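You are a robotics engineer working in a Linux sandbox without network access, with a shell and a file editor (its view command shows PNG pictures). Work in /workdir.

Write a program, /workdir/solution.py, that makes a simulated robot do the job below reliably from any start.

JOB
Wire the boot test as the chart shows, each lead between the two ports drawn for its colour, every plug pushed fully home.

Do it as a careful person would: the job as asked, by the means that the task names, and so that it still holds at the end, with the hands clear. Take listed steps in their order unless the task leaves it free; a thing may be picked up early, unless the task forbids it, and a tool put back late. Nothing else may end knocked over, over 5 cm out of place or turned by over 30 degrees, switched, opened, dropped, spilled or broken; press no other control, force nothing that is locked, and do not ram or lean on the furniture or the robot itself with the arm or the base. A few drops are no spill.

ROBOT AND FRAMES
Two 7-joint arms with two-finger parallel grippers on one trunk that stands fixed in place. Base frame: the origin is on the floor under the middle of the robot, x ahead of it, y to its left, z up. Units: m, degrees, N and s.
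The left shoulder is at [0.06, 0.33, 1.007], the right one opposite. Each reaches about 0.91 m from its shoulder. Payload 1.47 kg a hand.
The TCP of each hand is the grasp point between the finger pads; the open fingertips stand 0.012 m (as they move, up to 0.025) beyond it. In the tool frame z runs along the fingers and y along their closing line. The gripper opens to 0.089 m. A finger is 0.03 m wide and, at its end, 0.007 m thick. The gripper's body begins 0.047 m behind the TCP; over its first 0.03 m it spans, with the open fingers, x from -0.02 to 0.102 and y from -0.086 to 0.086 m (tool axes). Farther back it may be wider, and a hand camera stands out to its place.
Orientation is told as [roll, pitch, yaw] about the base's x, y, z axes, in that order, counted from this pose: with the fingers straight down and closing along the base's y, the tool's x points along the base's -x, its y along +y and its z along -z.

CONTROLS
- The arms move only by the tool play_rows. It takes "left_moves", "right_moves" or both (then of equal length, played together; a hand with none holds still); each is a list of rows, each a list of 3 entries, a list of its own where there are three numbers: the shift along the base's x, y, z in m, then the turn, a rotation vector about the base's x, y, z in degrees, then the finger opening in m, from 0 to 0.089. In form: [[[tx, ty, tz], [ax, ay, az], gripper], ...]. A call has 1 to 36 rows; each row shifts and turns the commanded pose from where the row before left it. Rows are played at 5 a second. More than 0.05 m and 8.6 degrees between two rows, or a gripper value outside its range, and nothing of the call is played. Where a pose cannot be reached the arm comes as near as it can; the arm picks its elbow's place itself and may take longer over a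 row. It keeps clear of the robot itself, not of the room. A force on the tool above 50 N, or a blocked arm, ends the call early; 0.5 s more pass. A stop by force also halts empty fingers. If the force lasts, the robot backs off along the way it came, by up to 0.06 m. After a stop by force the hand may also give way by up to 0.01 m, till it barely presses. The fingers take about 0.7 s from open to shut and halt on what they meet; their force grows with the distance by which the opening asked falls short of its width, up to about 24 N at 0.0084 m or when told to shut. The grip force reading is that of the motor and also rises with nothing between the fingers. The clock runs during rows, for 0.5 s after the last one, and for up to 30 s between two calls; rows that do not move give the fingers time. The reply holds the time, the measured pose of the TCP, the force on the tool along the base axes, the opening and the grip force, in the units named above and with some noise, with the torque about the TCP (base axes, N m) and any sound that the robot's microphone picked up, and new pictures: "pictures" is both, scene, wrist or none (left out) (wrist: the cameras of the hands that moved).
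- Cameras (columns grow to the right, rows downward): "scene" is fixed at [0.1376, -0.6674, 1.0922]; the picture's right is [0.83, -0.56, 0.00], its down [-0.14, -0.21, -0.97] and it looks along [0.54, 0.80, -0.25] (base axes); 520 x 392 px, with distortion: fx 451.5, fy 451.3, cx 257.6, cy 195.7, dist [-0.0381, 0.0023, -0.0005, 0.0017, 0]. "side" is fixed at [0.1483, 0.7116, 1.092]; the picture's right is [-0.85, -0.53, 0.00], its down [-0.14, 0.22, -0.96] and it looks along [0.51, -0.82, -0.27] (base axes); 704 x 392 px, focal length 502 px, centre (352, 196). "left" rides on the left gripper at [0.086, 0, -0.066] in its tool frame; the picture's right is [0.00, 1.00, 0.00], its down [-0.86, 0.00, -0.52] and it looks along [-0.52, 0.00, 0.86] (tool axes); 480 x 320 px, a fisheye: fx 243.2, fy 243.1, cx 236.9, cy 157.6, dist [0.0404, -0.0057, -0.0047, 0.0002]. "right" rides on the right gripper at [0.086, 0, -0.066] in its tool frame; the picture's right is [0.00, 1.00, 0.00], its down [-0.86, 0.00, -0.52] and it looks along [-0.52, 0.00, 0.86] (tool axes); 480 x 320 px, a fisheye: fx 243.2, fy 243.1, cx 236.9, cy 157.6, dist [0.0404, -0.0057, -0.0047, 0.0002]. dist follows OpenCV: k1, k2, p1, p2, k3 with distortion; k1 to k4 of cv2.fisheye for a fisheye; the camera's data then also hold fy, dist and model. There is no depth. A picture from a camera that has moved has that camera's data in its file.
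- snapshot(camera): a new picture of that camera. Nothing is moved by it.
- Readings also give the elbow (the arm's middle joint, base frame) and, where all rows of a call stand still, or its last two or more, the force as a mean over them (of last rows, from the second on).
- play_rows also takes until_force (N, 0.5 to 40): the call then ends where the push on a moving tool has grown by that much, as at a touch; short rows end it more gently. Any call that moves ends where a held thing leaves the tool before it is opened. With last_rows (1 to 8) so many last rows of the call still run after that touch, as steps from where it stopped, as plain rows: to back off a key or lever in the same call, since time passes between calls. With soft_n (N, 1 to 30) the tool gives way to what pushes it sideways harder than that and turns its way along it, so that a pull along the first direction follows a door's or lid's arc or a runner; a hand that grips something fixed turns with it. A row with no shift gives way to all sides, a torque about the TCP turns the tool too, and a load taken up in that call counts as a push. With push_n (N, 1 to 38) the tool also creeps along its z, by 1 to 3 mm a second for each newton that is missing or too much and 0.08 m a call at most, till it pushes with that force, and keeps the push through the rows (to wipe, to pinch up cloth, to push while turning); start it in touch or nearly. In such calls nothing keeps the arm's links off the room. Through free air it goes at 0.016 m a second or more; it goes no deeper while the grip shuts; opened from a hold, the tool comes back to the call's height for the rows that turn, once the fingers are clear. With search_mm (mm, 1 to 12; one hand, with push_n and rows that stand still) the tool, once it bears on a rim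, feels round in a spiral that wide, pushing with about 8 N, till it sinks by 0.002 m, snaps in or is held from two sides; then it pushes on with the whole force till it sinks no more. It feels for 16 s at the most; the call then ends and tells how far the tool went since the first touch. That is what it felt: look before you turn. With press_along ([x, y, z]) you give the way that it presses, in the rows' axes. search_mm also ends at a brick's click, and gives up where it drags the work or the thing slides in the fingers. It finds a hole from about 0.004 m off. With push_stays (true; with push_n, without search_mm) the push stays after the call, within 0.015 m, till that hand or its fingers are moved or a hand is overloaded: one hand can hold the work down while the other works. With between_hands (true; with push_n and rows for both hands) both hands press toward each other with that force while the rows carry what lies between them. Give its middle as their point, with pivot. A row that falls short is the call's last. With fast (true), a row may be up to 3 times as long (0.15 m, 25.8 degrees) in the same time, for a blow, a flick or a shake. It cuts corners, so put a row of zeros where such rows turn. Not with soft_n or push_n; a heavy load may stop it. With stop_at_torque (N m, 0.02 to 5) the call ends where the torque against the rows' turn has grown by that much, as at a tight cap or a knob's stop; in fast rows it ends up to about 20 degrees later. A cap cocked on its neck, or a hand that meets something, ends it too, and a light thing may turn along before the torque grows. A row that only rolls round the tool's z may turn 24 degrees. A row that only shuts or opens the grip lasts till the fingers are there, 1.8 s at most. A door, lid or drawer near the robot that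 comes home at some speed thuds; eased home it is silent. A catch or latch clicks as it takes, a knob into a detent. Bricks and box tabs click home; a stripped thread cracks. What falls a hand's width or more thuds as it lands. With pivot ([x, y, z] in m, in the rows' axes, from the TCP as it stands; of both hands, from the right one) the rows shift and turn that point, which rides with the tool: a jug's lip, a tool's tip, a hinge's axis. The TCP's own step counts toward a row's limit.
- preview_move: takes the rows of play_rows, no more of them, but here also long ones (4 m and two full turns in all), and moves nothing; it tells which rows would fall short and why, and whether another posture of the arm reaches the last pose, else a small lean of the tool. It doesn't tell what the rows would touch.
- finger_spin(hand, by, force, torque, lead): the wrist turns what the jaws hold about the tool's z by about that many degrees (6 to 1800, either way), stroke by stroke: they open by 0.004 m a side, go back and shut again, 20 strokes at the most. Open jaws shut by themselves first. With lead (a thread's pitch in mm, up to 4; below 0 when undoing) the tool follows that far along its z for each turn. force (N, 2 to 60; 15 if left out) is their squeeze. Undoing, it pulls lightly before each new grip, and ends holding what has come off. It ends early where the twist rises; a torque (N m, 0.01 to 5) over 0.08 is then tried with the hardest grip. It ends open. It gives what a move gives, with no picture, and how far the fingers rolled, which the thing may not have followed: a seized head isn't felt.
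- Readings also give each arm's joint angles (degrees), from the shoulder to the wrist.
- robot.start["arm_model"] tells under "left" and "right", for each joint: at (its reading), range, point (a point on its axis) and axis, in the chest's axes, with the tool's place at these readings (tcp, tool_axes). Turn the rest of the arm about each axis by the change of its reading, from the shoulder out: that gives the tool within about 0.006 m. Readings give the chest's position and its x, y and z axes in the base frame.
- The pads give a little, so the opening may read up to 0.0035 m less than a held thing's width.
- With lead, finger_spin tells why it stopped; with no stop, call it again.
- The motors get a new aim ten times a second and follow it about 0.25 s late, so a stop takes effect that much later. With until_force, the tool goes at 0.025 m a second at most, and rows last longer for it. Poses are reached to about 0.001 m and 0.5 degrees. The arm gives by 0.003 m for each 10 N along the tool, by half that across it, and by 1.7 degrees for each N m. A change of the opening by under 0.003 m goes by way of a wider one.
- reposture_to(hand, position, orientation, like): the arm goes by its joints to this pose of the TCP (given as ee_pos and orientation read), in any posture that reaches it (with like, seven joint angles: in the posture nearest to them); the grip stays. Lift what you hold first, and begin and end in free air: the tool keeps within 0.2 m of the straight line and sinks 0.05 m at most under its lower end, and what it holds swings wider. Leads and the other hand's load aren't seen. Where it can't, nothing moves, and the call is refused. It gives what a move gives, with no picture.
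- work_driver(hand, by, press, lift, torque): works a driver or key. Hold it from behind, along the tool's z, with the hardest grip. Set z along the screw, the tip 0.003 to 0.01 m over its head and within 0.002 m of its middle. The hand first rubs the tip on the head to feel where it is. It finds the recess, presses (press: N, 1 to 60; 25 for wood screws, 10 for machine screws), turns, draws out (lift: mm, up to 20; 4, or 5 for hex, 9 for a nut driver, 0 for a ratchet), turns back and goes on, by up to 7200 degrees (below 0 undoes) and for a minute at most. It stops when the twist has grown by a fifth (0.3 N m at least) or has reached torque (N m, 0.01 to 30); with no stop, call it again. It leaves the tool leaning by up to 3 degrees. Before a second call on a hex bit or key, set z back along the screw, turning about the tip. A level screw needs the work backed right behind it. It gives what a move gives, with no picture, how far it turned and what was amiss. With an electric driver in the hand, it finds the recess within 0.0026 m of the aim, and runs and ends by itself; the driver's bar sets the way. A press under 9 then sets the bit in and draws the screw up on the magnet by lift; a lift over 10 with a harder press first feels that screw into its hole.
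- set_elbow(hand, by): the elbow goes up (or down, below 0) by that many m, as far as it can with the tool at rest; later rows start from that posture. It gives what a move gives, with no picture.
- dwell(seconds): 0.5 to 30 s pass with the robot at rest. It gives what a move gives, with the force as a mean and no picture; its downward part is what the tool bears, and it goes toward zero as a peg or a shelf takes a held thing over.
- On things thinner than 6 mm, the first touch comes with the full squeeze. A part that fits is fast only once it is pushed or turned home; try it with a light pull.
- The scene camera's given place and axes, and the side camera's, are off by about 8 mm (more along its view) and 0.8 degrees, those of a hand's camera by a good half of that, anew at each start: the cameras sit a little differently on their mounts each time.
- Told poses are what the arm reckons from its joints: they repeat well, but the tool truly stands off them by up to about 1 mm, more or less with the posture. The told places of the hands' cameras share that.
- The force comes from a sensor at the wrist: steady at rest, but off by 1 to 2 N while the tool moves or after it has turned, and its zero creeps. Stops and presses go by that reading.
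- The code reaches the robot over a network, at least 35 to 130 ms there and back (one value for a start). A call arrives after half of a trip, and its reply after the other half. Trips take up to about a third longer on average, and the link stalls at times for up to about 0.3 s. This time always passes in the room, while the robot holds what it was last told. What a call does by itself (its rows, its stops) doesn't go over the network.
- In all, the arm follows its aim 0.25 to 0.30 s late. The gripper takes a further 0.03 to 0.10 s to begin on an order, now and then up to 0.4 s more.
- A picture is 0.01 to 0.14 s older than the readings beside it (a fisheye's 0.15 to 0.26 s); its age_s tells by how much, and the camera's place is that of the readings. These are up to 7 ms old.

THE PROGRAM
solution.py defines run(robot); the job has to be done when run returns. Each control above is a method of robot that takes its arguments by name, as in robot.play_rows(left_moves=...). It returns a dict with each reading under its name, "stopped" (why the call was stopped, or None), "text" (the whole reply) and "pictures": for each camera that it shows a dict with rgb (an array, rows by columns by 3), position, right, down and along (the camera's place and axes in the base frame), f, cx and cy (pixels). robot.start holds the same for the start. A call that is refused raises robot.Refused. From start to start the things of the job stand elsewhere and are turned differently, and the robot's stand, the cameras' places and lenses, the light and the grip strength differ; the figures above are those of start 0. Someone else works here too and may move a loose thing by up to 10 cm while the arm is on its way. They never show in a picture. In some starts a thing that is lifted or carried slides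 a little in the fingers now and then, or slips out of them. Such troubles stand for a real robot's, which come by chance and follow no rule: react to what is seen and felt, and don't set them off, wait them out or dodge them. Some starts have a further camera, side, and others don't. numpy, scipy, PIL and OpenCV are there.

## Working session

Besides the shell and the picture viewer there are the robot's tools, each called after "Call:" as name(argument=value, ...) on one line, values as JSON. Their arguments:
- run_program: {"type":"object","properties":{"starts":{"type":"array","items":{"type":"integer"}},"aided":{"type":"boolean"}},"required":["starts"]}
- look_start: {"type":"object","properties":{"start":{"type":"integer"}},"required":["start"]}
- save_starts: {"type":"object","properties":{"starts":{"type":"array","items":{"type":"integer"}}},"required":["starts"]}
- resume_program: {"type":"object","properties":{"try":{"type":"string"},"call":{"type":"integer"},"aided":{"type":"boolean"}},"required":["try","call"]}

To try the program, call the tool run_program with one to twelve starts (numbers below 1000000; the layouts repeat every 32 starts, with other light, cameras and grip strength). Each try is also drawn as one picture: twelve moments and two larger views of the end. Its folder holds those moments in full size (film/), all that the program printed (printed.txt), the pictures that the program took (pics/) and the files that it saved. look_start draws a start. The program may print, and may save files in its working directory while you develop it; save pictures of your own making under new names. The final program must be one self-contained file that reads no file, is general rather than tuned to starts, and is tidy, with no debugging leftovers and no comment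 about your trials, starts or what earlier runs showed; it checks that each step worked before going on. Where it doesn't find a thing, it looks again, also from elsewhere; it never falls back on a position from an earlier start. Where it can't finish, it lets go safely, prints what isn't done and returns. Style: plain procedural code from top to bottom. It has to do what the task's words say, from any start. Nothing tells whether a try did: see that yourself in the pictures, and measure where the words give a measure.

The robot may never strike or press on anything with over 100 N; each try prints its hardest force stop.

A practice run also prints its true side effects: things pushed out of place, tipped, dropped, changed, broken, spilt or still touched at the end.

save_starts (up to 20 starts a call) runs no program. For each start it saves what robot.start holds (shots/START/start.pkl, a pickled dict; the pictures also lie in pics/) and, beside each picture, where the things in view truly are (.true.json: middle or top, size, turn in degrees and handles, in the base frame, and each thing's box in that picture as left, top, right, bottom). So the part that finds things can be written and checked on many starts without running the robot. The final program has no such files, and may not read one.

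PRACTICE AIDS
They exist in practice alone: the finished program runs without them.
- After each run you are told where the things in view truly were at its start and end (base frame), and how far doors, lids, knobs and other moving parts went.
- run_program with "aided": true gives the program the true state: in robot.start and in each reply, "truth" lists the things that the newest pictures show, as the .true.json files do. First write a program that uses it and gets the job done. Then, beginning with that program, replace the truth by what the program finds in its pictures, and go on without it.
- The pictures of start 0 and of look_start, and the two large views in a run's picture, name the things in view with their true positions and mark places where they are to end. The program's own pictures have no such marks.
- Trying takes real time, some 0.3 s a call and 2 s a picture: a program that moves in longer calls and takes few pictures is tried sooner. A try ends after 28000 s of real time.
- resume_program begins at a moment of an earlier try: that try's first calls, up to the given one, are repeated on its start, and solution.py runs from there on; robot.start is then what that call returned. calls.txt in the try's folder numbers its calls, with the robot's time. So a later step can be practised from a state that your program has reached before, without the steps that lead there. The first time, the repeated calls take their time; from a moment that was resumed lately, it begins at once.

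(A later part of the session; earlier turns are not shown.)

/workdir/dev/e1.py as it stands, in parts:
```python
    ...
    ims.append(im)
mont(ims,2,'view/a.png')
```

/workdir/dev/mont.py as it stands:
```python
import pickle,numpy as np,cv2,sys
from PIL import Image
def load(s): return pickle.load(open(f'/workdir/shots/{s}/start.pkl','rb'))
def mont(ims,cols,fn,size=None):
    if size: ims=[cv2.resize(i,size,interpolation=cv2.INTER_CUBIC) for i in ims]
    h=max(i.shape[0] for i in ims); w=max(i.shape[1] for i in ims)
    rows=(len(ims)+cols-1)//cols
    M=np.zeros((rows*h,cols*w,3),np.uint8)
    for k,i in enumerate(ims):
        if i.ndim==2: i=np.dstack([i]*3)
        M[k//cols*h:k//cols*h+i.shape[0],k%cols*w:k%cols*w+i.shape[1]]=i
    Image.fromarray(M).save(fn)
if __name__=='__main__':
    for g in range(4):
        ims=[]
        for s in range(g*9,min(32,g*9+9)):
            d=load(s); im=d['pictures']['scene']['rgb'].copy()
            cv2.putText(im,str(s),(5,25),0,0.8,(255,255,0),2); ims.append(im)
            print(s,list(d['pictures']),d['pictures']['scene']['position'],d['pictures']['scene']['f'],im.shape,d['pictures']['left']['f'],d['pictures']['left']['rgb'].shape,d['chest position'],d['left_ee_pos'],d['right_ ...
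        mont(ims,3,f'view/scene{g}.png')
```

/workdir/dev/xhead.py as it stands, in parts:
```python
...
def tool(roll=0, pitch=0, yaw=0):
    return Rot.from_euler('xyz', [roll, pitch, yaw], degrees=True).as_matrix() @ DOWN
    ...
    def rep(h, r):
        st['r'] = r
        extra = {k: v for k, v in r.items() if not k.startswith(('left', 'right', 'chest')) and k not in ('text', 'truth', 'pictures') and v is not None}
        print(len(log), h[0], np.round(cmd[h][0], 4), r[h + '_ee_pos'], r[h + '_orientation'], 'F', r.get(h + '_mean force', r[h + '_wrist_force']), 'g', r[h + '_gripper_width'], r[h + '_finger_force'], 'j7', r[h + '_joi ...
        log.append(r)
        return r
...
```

```bash
cd /workdir; head -42 runs/004_start0/printed.txt | cut -c1-170; python3 - <<'E'
import sys; sys.path.insert(0,'dev')
from mont import *; from geo import *
L=pickle.load(open('runs/004_start0/log.pkl','rb'))
print(L[22]['text'][-300:])
ims=[]
for i in (1,3):
    p=L[i]['pictures']['side']; r=L[i-1]; R=tool(*r['left_orientation']); t=np.array(r['left_ee_pos'])
    a=R[:,1] if i==1 else R[:,0]
    j,k=np.meshgrid(np.arange(960),np.arange(640))
    P=t+a*((j-480)/4000)[...,None]+R[:,2]*((k-500)/4000)[...,None]
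    q=(P-p['position'])@np.array([p['right'],p['down'],p['along']]).T
    im=cv2.remap(p['rgb'],(q[...,0]/q[...,2]*p['f']+p['cx']).astype('f'),(q[...,1]/q[...,2]*p['f']+p['cy']).astype('f'),cv2.INTER_CUBIC)
    im=(255*(im/255)**.6).astype('uint8')
    for a in range(0,960,40):
        for b in range(20,640,40): im[b,a]=im[b+1,a]=(255,0,0)
        cv2.putText(im,str(a//4-120),(a-10,12),0,.4,(255,255,0))
    for b in range(20,640,40): cv2.putText(im,str(b//4-125),(0,b),0,.4,(255,255,0))
    ims.append(im)
for i,h in ((7,'left'),(9,'left'),(10,'right'),(31,'right')): ims.append(L[i]['pictures'][h]['rgb'][::-1,::-1])
mont(ims,2,'view/a.png',(960,640))
E
```

```text
0 l [0.3   0.465 0.98 ] [0.2998, 0.4656, 0.9797] [0.1, -0.1, 121.9] F [-0.56, -1.28, -3.76] g 0.0256 0.1 j7 -62.1 {'time': 4.2}
2 l [0.3   0.465 0.98 ] [0.3007, 0.4657, 0.9802] [0.0, 0.0, 31.9] F [-0.47, -0.59, -1.23] g 0.0256 0.2 j7 -136.3 {'time': 7.7}
4 l [0.4913 0.2638 0.8269] [0.4914, 0.2647, 0.8272] [0.2, -4.9, 91.2] F [0.32, -2.09, -3.25] g 0.0256 0.0 j7 -84.8 {'time': 10.4}
5 l [0.4913 0.2638 0.7669] [0.4914, 0.2643, 0.7672] [0.1, -4.9, 91.2] F [-0.16, -1.58, -3.25] g 0.0256 0.0 j7 -92.8 {'time': 12.4}
6 l [0.4913 0.2638 0.7669] [0.4914, 0.2644, 0.7672] [0.1, -4.8, 91.2] F [-0.37, -1.36, -3.0] g 0.0141 24.0 j7 -92.9 {'time': 13.8}
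7 l [0.4913 0.2638 0.8269] [0.4917, 0.2651, 0.8273] [0.1, -4.9, 91.2] F [-0.62, -1.31, -3.37] g 0.0141 23.6 j7 -84.9 {'time': 15.9}
     black plug [0.491, 0.282, 0.806] 1.0 90
     black plug [0.497, -0.208, 0.746] 179.0 90
8 l [0.5908 0.28   0.8229] [0.5911, 0.2797, 0.8237] [0.0, -5.0, 0.1] F [-0.21, -0.95, -0.29] g 0.0141 23.8 j7 -175.1 {'time': 19.3}
     red plug [0.637, 0.249, 0.746] 2.0 90
     red plug [0.65, -0.083, 0.746] -178.0 90
     yellow plug [0.612, 0.084, 0.746] 9.0 90
     yellow plug [0.661, -0.244, 0.746] -171.0 90
     white plug [0.607, 0.19, 0.744] -5.0 90
     white plug [0.582, -0.134, 0.744] 175.0 90
     black plug [0.608, 0.28, 0.803] -89.0 90
     black plug [0.495, -0.142, 0.746] -180.0 90
9 l [0.6308 0.28   0.8029] [0.631, 0.28, 0.8035] [0.0, -5.0, 0.2] F [0.1, -0.31, -0.27] g 0.0141 24.1 j7 -175.7 {'time': 20.9}
     black plug [0.648, 0.28, 0.782] -90.0 91
     black plug [0.495, -0.135, 0.746] -179.0 90
10 r [0.62 0.1  0.83] [0.6194, 0.0994, 0.8299] [-0.2, -15.0, 25.2] F [0.36, 0.42, -0.12] g 0.0 19.3 j7 -175.4 {'time': 24.3}
11 l [0.6388 0.28   0.8029] [0.6384, 0.2802, 0.8034] [0.0, -5.0, 0.2] F [0.09, -0.13, -0.38] g 0.0141 23.7 j7 -175.7 {'time': 25.6}
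12 l [0.6408 0.28   0.8029] [0.6411, 0.2803, 0.8034] [0.0, -5.0, 0.2] F [-0.07, -0.34, -0.13] g 0.0141 24.7 j7 -174.2 {'time': 26.8}
     black plug [0.658, 0.28, 0.782] -90.0 91
     black plug [0.495, -0.132, 0.746] -180.0 90
     power supply [0.747, 0.252, 0.795] -90.0 0
13 l [0.6428 0.28   0.8029] [0.6429, 0.2804, 0.8034] [0.0, -5.0, 0.2] F [-0.13, -0.31, -0.21] g 0.0141 24.2 j7 -174.3 {'time': 28.0}
14 l [0.6448 0.28   0.8029] [0.6448, 0.2803, 0.803] [0.0, -4.9, 0.2] F [-0.29, 0.3, -0.51] g 0.0141 24.0 j7 -172.5 {'time': 29.2}
15 l [0.6468 0.28   0.8029] [0.6457, 0.2805, 0.8031] [0.0, -4.9, 0.2] F [-1.74, -0.06, -0.08] g 0.0141 23.8 j7 -172.6 {'time': 30.4}
16 l [0.6488 0.28   0.8029] [0.6478, 0.2805, 0.8029] [0.0, -4.8, 0.2] F [-3.82, -0.14, 0.84] g 0.0137 24.4 j7 -172.5 {'time': 31.6}
     black plug [0.665, 0.28, 0.782] -90.0 90
     black plug [0.495, -0.13, 0.746] 180.0 90
     power supply [0.747, 0.252, 0.795] -90.0 0
17 l [0.6508 0.28   0.8029] [0.6505, 0.2804, 0.8032] [0.0, -4.9, 0.2] F [-2.92, -0.26, 0.17] g 0.0137 24.1 j7 -172.6 {'time': 32.9}
18 l [0.6528 0.28   0.8029] [0.6516, 0.2802, 0.803] [0.0, -4.8, 0.2] F [-4.1, -0.05, 0.92] g 0.0137 23.7 j7 -172.6 {'time': 34.1}
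19 l [0.6548 0.28   0.8029] [0.6527, 0.2803, 0.8031] [0.0, -4.7, 0.2] F [-7.26, 0.17, 2.33] g 0.0137 23.9 j7 -172.6 {'time': 35.3}
20 l [0.6568 0.28   0.8029] [0.6537, 0.2805, 0.8031] [0.0, -4.6, 0.2] F [-9.22, 0.34, 3.21] g 0.0137 23.9 j7 -172.6 {'time': 36.5}
     black plug [0.67, 0.28, 0.782] -90.0 90
     black plug [0.495, -0.128, 0.746] 179.0 90
     power supply [0.747, 0.252, 0.795] -90.0 0
21 l [0.6588 0.28   0.8029] [0.6561, 0.2803, 0.8033] [0.0, -4.7, 0.2] F [-8.63, -0.14, 2.74] g 0.0137 24.2 j7 -172.7 {'time': 37.7}
22 l [0.6608 0.28   0.8029] [0.658, 0.2805, 0.8032] [0.1, -4.6, 0.2] F [-8.29, 0.49, 2.56] g 0.0137 23.8 j7 -172.6 {'time': 39.0, 'heard': 'snap'}
e: 19.5
right_joint angles: [53.7, 46.8, -21.2, 79.4, 16.6, 42.3, -175.4]
right_elbow: [0.2218, -0.1419, 1.172]
left joints allow a turn about the tool's z of: [30.0, -360.0]
chest position: [-0.0002, -0.0001, 1.0068]
chest axes: [[1.0, 0.0, 0.0002], [0.0, 1.0, 0.0], [-0.0002, 0.0, 1.0]]
heard: snap
```

View /workdir/view/a.png

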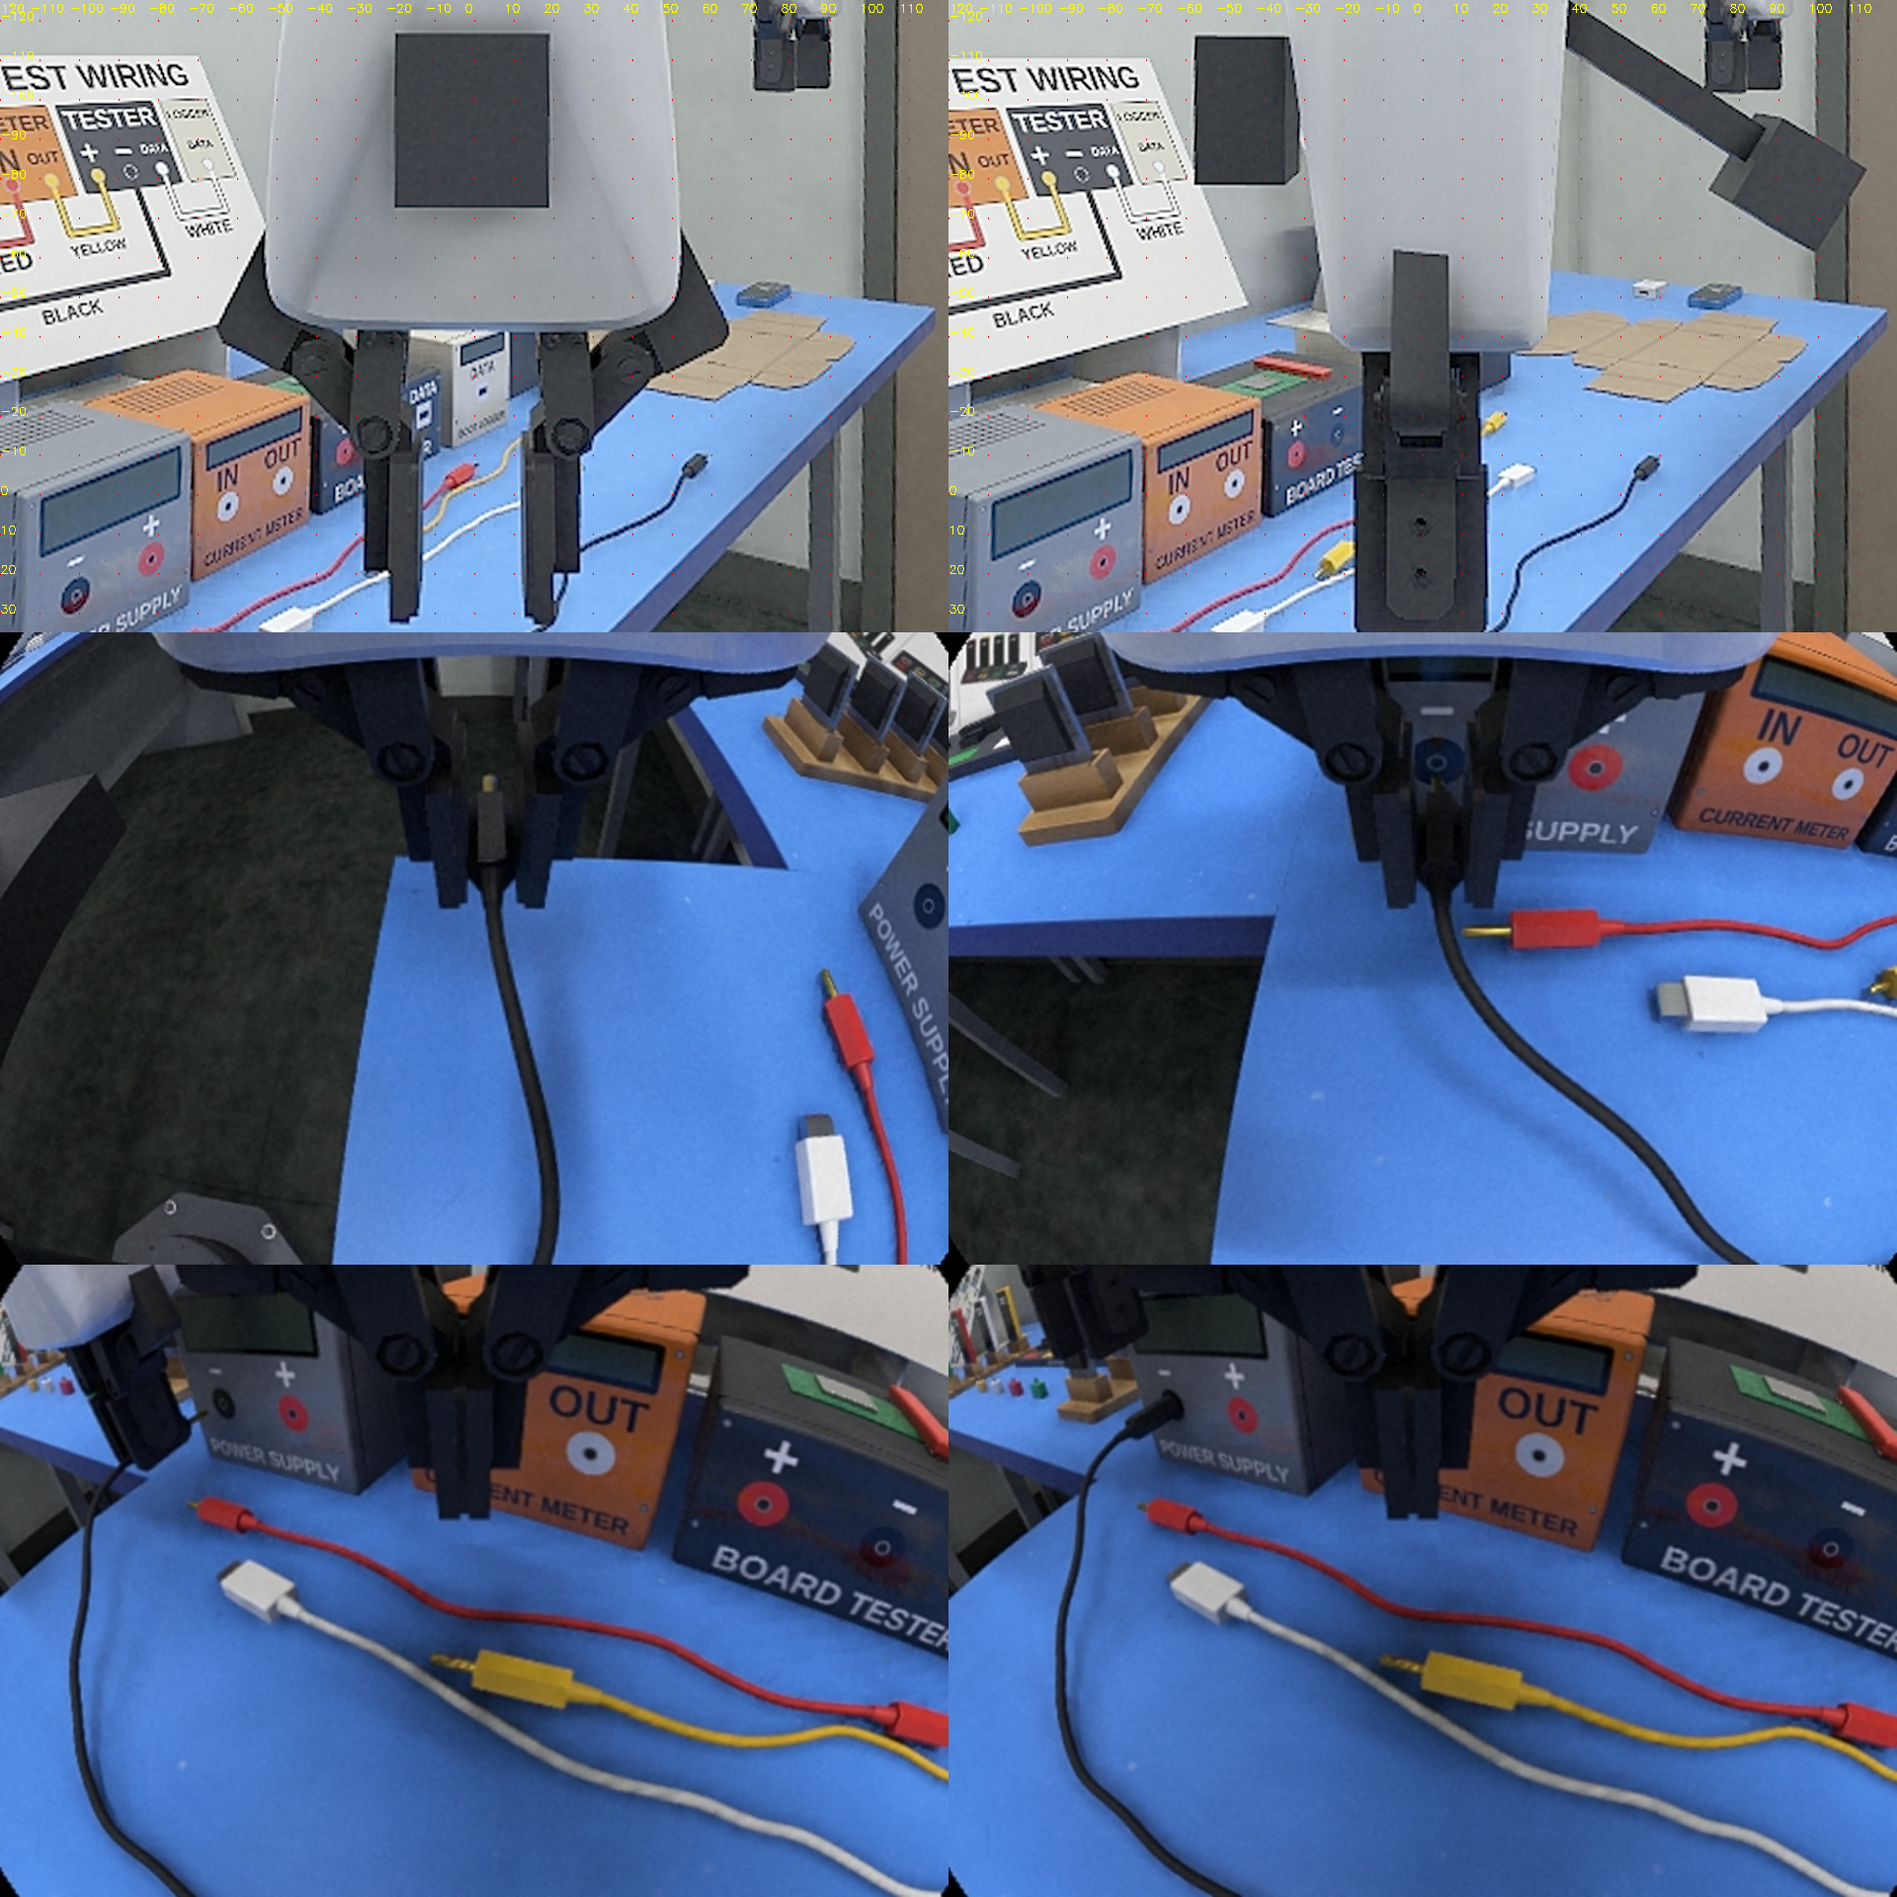

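```bash
cd /workdir
cat dev/xhead.py - > solution.py <<'E'
def body(robot, go, rep, pose, cmd, truth, log):
    log.append(robot.start)
    def both(pl, Rl, pr, Rr, g=0.089):
        tg = {'left': (np.array(pl), Rl), 'right': (np.array(pr), Rr)}
        d = {h: (tg[h][0] - cmd[h][0], Rot.from_matrix(tg[h][1] @ cmd[h][1].T).as_rotvec(degrees=True)) for h in tg}
        n = int(max(max(1, np.ceil(np.linalg.norm(a) / 0.04), np.ceil(np.linalg.norm(b) / 8)) for a, b in d.values()))
        r = robot.play_rows(**{h + '_moves': [[list(d[h][0] / n), list(d[h][1] / n), g]] * n + [[[0, 0, 0], [0, 0, 0], g]] * 3 for h in tg}, pictures='wrist')
        cmd.update(tg)
        rep('left', r); log.pop(); rep('right', r)
        return r
    r = both([0.42, 0.17, 0.99], tool(0, -10, 0), [0.42, -0.17, 0.99], tool(0, -10, 0))
    T = {t['name']: t['centre'] for t in robot.start['truth'] + r['truth']}
    if 'current meter' in T: f, y = T['current meter'][0] - 0.065, T['current meter'][1]
    else: f, y = T['address label'][0] - 0.03, T['address label'][1] + 0.447
    def sym(dx, dy, z, roll, pitch, yaw, g=0.089):
        return both([f - dx, y - 0.09 + dy, 0.74 + z], tool(roll, pitch, yaw), [f - dx, y - 0.09 - dy, 0.74 + z], tool(-roll, pitch, -yaw), g)
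    sym(0.21, 0.17, 0.25, 0, -10, 0)
    sym(0.13, 0.17, 0.25, 0, 5, 0)
    sym(0.10, 0.15, 0.10, 0, -30, 0)
    sym(0.07, 0.10, 0.13, 0, -20, 0)
    sym(0.07, 0.22, 0.10, 0, -5, 0)
    sym(0.17, 0.20, 0.08, 0, 15, 0)
    sym(0.11, 0.15, 0.12, 0, -10, 45)
    sym(0.13, 0.20, 0.10, 25, 0, 90)
    sym(0.13, 0.20, 0.10, 0, -5, 90, 0.03)
    sym(0.05, 0.12, 0.07, 0, -5, 0, 0.03)
E
```

```text
(no output)
```

Call:
run_program(starts=[1,3,4,7,9,12,13,18,19,23,28,30], aided=true)

```text
start 1: the program ran to its end; ended at 24 s after 11 calls; force stops 0; side effects: none; picture: runs/005_start1/film.png
truly, at the start (base frame, m): red lead middle [0.55, 0.002, 0.742]; red plug middle [0.567, 0.167, 0.746], turned -6.0 degrees; red plug middle [0.533, -0.163, 0.746], turned 174.0 degrees; yellow lead middle [0.463, -0.21, 0.744]; yellow plug middle [0.492, -0.047, 0.746], turned -8.0 degrees; yellow plug middle [0.443, -0.374, 0.746], turned 178.0 degrees; white lead middle [0.467, -0.183, 0.742]; white plug middle [0.431, -0.025, 0.744], turned 9.0 degrees; white plug middle [0.506, -0.34, 0.744], turned -170.0 degrees; black lead middle [0.414, -0.084, 0.742]; black plug middle [0.447, 0.16, 0.746], turned -8.0 degrees; black plug middle [0.38, -0.328, 0.746], turned 172.0 degrees; power supply middle [0.665, 0.145, 0.795], turned -90.0 degrees; boot logger middle [0.665, -0.281, 0.788], turned -90.0 degrees; address label middle [0.63, -0.435, 0.815], turned -90.0 degrees; current meter middle [0.665, 0.012, 0.788], turned -90.0 degrees
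truly, at the end (base frame, m): red lead middle [0.55, 0.002, 0.742]; red plug middle [0.567, 0.167, 0.746], turned -6.0 degrees; red plug middle [0.533, -0.163, 0.746], turned 174.0 degrees; yellow lead middle [0.463, -0.21, 0.744]; yellow plug middle [0.492, -0.047, 0.746], turned -8.0 degrees; yellow plug middle [0.443, -0.374, 0.746], turned 178.0 degrees; white lead middle [0.467, -0.183, 0.742]; white plug middle [0.431, -0.025, 0.744], turned 9.0 degrees; white plug middle [0.506, -0.34, 0.744], turned -170.0 degrees; black lead middle [0.414, -0.084, 0.742]; black plug middle [0.447, 0.16, 0.746], turned -8.0 degrees; black plug middle [0.38, -0.328, 0.746], turned 172.0 degrees; current meter middle [0.665, 0.012, 0.788], turned -90.0 degrees; board tester middle [0.665, -0.141, 0.782], turned -90.0 degrees; boot logger middle [0.665, -0.281, 0.788], turned -90.0 degrees; power supply middle [0.665, 0.145, 0.795], turned -90.0 degrees
07, -0.22, -0.22] g 0.0889 0.0 j7 -136.3 {'time': 3.7}
2 r [ 0.39  -0.248  0.99 ] [0.3899, -0.2477, 0.99] [0.0, -10.0, 0.1] F [-0.26, -0.35, -0.06] g 0.0889 0.1 j7 -126.7 {'time': 3.7}
3 l [0.47  0.092 0.99 ] [0.4697, 0.092, 0.9894] [-0.1, 5.0, 0.0] F [0.09, -0.1, -0.06] g 0.0889 0.1 j7 -152.5 {'time': 5.3}
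3 r [ 0.47  -0.248  0.99 ] [0.4697, -0.2481, 0.9902] [0.1, 5.0, 0.2] F [0.21, 0.01, -0.09] g 0.0889 0.0 j7 -139.6 {'time': 5.3}
4 l [0.5   0.072 0.84 ] [0.4999, 0.0721, 0.8397] [-0.1, -30.1, 0.0] F [0.31, 0.32, -0.19] g 0.0889 0.1 j7 -96.5 {'time': 7.6}
4 r [ 0.5   -0.228  0.84 ] [0.5004, -0.2283, 0.8401] [0.1, -29.7, -0.1] F [0.41, -0.07, -0.22] g 0.0889 0.0 j7 -96.5 {'time': 7.6}
5 l [0.53  0.022 0.87 ] [0.5292, 0.0223, 0.8697] [-0.2, -20.0, 0.1] F [0.34, 0.38, 0.09] g 0.0889 0.1 j7 -126.9 {'time': 9.2}
5 r [ 0.53  -0.178  0.87 ] [0.5299, -0.1779, 0.8701] [0.0, -19.9, -0.1] F [-0.07, -0.11, -0.04] g 0.0889 0.1 j7 -114.7 {'time': 9.2}
6 l [0.53  0.142 0.84 ] [0.5296, 0.1419, 0.84] [-0.2, -4.9, -0.1] F [0.04, 0.2, -0.05] g 0.0889 0.1 j7 -155.7 {'time': 11.3}
6 r [ 0.53  -0.298  0.84 ] [0.5297, -0.298, 0.8396] [0.0, -5.0, 0.1] F [-0.37, -0.4, 0.04] g 0.0889 0.0 j7 -138.1 {'time': 11.3}
7 l [0.43  0.122 0.82 ] [0.43, 0.1221, 0.8201] [-0.2, 15.0, -0.1] F [-0.7, -0.4, -0.23] g 0.0889 0.0 j7 -158.3 {'time': 13.1}
7 r [ 0.43  -0.278  0.82 ] [0.4299, -0.2774, 0.8199] [-0.1, 14.9, 0.1] F [-0.43, -0.23, 0.06] g 0.0889 0.0 j7 -139.4 {'time': 13.1}
8 l [0.49  0.072 0.86 ] [0.4899, 0.0722, 0.8596] [0.2, -9.9, 44.9] F [1.18, 0.32, 0.74] g 0.0889 0.0 j7 -92.3 {'time': 15.8}
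8 r [ 0.49  -0.228  0.86 ] [0.4908, -0.2284, 0.8599] [0.0, -9.9, -44.8] F [0.09, -0.07, -0.14] g 0.0889 0.0 j7 -88.5 {'time': 15.8}
9 l [0.47  0.122 0.84 ] [0.4699, 0.1213, 0.8391] [25.1, 0.0, 90.0] F [0.98, -0.43, 1.05] g 0.0889 0.0 j7 -74.3 {'time': 18.4}
9 r [ 0.47  -0.278  0.84 ] [0.4699, -0.2778, 0.8389] [-25.2, 0.2, -89.9] F [-0.19, -0.4, 0.11] g 0.0889 0.0 j7 -64.3 {'time': 18.4}
10 l [0.47  0.122 0.84 ] [0.4701, 0.1222, 0.8394] [-0.1, -4.8, 90.2] F [1.9, 0.57, 1.26] g 0.0296 0.0 j7 -58.7 {'time': 20.4}
10 r [ 0.47  -0.278  0.84 ] [0.4698, -0.2778, 0.839] [-0.1, -5.1, -89.9] F [-0.14, -0.11, 0.14] g 0.0304 0.1 j7 -64.5 {'time': 20.4}
11 l [0.55  0.042 0.81 ] [0.5502, 0.0419, 0.8095] [0.1, -4.9, 0.1] F [0.17, -0.09, 0.02] g 0.0296 0.1 j7 -143.4 {'time': 24.1}
11 r [ 0.55  -0.198  0.81 ] [0.5505, -0.1976, 0.8093] [-0.2, -4.7, -0.1] F [-0.11, -0.38, 0.14] g 0.0304 0.1 j7 -127.6 {'time': 24.1}

start 3: the program ran to its end; ended at 24 s after 11 calls; force stops 0; side effects: none; picture: runs/005_start3/film.png
truly, at the start (base frame, m): red lead middle [0.599, 0.077, 0.742]; red plug middle [0.656, 0.232, 0.746], turned -15.0 degrees; red plug middle [0.534, -0.075, 0.746], turned 159.0 degrees; yellow lead middle [0.617, 0.107, 0.744]; yellow plug middle [0.618, 0.272, 0.746], turned -2.0 degrees; yellow plug middle [0.613, -0.059, 0.746], turned 177.0 degrees; white lead middle [0.565, 0.025, 0.744]; white plug middle [0.578, 0.187, 0.744], turned -5.0 degrees; white plug middle [0.55, -0.137, 0.744], turned 174.0 degrees; black lead middle [0.517, -0.001, 0.742]; black plug middle [0.493, 0.243, 0.746], turned 8.0 degrees; black plug middle [0.561, -0.244, 0.746], turned -172.0 degrees; boot logger middle [0.727, -0.145, 0.788], turned -100.0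 degrees; address label middle [0.73, -0.285, 0.815], turned -90.0 degrees; brown mailer left inner wall middle [0.597, -0.377, 0.741], turned to -0.0 degrees (shut 90.0, open 0.0); brown mailer left wall top middle [0.597, -0.409, 0.741], turned to -0.0 degrees (shut 90.0, open 0.0)
truly, at the end (base frame, m): red lead middle [0.599, 0.077, 0.742]; red plug middle [0.656, 0.232, 0.746], turned -15.0 degrees; red plug middle [0.534, -0.075, 0.746], turned 159.0 degrees; yellow lead middle [0.617, 0.107, 0.744]; yellow plug middle [0.618, 0.272, 0.746], turned -2.0 degrees; yellow plug middle [0.613, -0.059, 0.746], turned 177.0 degrees; white lead middle [0.565, 0.025, 0.744]; white plug middle [0.578, 0.187, 0.744], turned -5.0 degrees; white plug middle [0.55, -0.137, 0.744], turned 174.0 degrees; black lead middle [0.517, -0.001, 0.742]; black plug middle [0.493, 0.243, 0.746], turned 8.0 degrees; black plug middle [0.561, -0.244, 0.746], turned -172.0 degrees; current meter middle [0.765, 0.162, 0.788], turned -90.0 degrees; boot logger middle [0.727, -0.145, 0.788], turned -100.0 degrees; board tester middle [0.765, 0.009, 0.782], turned -90.0 degrees; power supply middle [0.765, 0.295, 0.795], turned -90.0 degrees
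truly, parts that move: brown mailer left inner wall turns from 90 (shut) to 0 (open) degrees: -0 at the start, -0 to -0 on the way, -0 at the end; brown mailer left wall top turns from 90 (shut) to 0 (open) degrees: -0 at the start, -0 to -0 on the way, -0 at the end
.31, 0.38, 0.0] g 0.0887 0.1 j7 -161.2 {'time': 3.8}
2 r [ 0.49  -0.098  0.99 ] [0.4896, -0.0978, 0.9906] [-0.1, -10.1, -0.1] F [0.27, 0.28, -0.09] g 0.0887 0.0 j7 -141.6 {'time': 3.8}
3 l [0.57  0.242 0.99 ] [0.5693, 0.2418, 0.9907] [-0.1, 5.0, 0.0] F [0.06, -0.16, 0.15] g 0.0887 0.1 j7 -174.7 {'time': 5.5}
3 r [ 0.57  -0.098  0.99 ] [0.5701, -0.0979, 0.9901] [-0.1, 4.9, -0.2] F [0.24, 0.32, 0.18] g 0.0887 0.0 j7 -170.9 {'time': 5.5}
4 l [0.6   0.222 0.84 ] [0.5996, 0.2223, 0.8402] [0.3, -30.0, -0.3] F [0.21, 0.39, 0.31] g 0.0887 0.1 j7 -160.0 {'time': 7.7}
4 r [ 0.6   -0.078  0.84 ] [0.5999, -0.0782, 0.8403] [0.2, -30.0, 0.0] F [0.1, 0.52, -0.1] g 0.0887 0.1 j7 -156.8 {'time': 7.7}
5 l [0.63  0.172 0.87 ] [0.6296, 0.1721, 0.87] [0.0, -20.0, -0.1] F [0.02, 0.32, 0.1] g 0.0887 0.1 j7 -162.0 {'time': 9.3}
5 r [ 0.63  -0.028  0.87 ] [0.6299, -0.0279, 0.8701] [-0.1, -20.0, 0.1] F [-0.1, 0.2, -0.23] g 0.0887 0.1 j7 -157.4 {'time': 9.3}
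6 l [0.63  0.292 0.84 ] [0.6295, 0.2925, 0.8408] [-0.2, -5.0, -0.1] F [-0.16, 0.07, 0.01] g 0.0887 0.0 j7 -175.6 {'time': 11.3}
6 r [ 0.63  -0.148  0.84 ] [0.63, -0.1477, 0.8398] [0.1, -4.9, 0.2] F [0.02, -0.16, -0.26] g 0.0887 0.0 j7 -172.7 {'time': 11.3}
7 l [0.53  0.272 0.82 ] [0.5294, 0.2717, 0.8208] [0.0, 14.8, -0.1] F [-0.49, -0.31, 0.01] g 0.0887 0.0 j7 -173.8 {'time': 13.1}
7 r [ 0.53  -0.128  0.82 ] [0.5299, -0.1281, 0.8201] [-0.2, 14.9, -0.1] F [-0.03, -0.21, 0.1] g 0.0887 0.1 j7 -170.4 {'time': 13.1}
8 l [0.59  0.222 0.86 ] [0.5897, 0.2222, 0.8605] [0.0, -9.9, 44.7] F [-0.38, -1.16, 0.09] g 0.0887 0.1 j7 -113.5 {'time': 15.7}
8 r [ 0.59  -0.078  0.86 ] [0.5905, -0.0776, 0.86] [0.2, -9.8, -44.8] F [0.09, -0.3, 0.06] g 0.0887 0.1 j7 -114.8 {'time': 15.7}
9 l [0.57  0.272 0.84 ] [0.5697, 0.2716, 0.84] [25.1, 0.0, 89.9] F [-0.88, -2.78, 0.22] g 0.0887 0.0 j7 -88.8 {'time': 18.4}
9 r [ 0.57  -0.128  0.84 ] [0.5702, -0.1277, 0.8394] [-25.1, -0.1, -90.1] F [0.26, -0.79, 0.38] g 0.0887 0.1 j7 -86.4 {'time': 18.4}
10 l [0.57  0.272 0.84 ] [0.5696, 0.2721, 0.8397] [0.2, -4.8, 90.0] F [-0.73, -2.28, 0.07] g 0.0296 0.0 j7 -81.1 {'time': 20.4}
10 r [ 0.57  -0.128  0.84 ] [0.5694, -0.1281, 0.8393] [-0.1, -5.1, -90.0] F [0.37, -0.54, 0.03] g 0.0296 0.2 j7 -81.8 {'time': 20.4}
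11 l [0.65  0.192 0.81 ] [0.6503, 0.1917, 0.8101] [0.1, -4.9, 0.3] F [-0.11, -0.05, 0.03] g 0.0296 0.1 j7 -161.8 {'time': 24.0}
11 r [ 0.65  -0.048  0.81 ] [0.6502, -0.0477, 0.8096] [-0.2, -5.0, -0.2] F [0.04, 0.02, -0.01] g 0.0296 0.0 j7 -161.9 {'time': 24.0}

start 4: the program ran to its end; ended at 26 s after 11 calls; force stops 0; side effects: none; picture: runs/005_start4/film.png
truly, at the start (base frame, m): red lead middle [0.571, -0.065, 0.742]; red plug middle [0.522, 0.093, 0.746], turned 17.0 degrees; red plug middle [0.621, -0.223, 0.746], turned -163.0 degrees; yellow lead middle [0.583, -0.168, 0.744]; yellow plug middle [0.573, -0.003, 0.746], turned 4.0 degrees; yellow plug middle [0.596, -0.334, 0.746], turned -175.0 degrees; white lead middle [0.489, -0.204, 0.742]; white plug middle [0.49, -0.042, 0.744], turned 0.0 degrees; white plug middle [0.487, -0.367, 0.744], turned 180.0 degrees; black lead middle [0.444, -0.22, 0.742]; black plug middle [0.425, 0.025, 0.746], turned 4.0 degrees; black plug middle [0.463, -0.465, 0.746], turned -176.0 degrees; power supply middle [0.697, 0.1, 0.795], turned -87.0 degrees; current meter middle [0.715, -0.038, 0.788], turned -90.0 degrees; back rest middle [0.675, 0.325, 0.79], turned -90.0 degrees; back rest middle [0.723, 0.325, 0.79], turned -90.0 degrees
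truly, at the end (base frame, m): red lead middle [0.571, -0.065, 0.742]; red plug middle [0.522, 0.093, 0.746], turned 17.0 degrees; red plug middle [0.621, -0.223, 0.746], turned -163.0 degrees; yellow lead middle [0.583, -0.168, 0.744]; yellow plug middle [0.573, -0.003, 0.746], turned 4.0 degrees; yellow plug middle [0.596, -0.334, 0.746], turned -175.0 degrees; white lead middle [0.489, -0.204, 0.742]; white plug middle [0.49, -0.042, 0.744], turned 0.0 degrees; white plug middle [0.487, -0.367, 0.744], turned 180.0 degrees; black lead middle [0.444, -0.22, 0.742]; black plug middle [0.425, 0.025, 0.746], turned 4.0 degrees; black plug middle [0.463, -0.465, 0.746], turned -176.0 degrees; current meter middle [0.715, -0.038, 0.788], turned -90.0 degrees; board tester middle [0.715, -0.191, 0.782], turned -90.0 degrees; boot logger middle [0.715, -0.331, 0.788], turned -90.0 degrees; power supply middle [0.697, 0.1, 0.795], turned -87.0 degrees
] g 0.0888 0.1 j7 -137.2 {'time': 4.3}
2 r [ 0.44  -0.298  0.99 ] [0.4395, -0.2982, 0.9902] [0.0, -10.0, -0.1] F [0.13, -0.47, -0.15] g 0.0888 0.0 j7 -148.8 {'time': 4.3}
3 l [0.52  0.042 0.99 ] [0.5201, 0.0425, 0.9896] [0.0, 5.1, 0.0] F [0.0, -0.05, 0.09] g 0.0888 0.0 j7 -148.5 {'time': 6.5}
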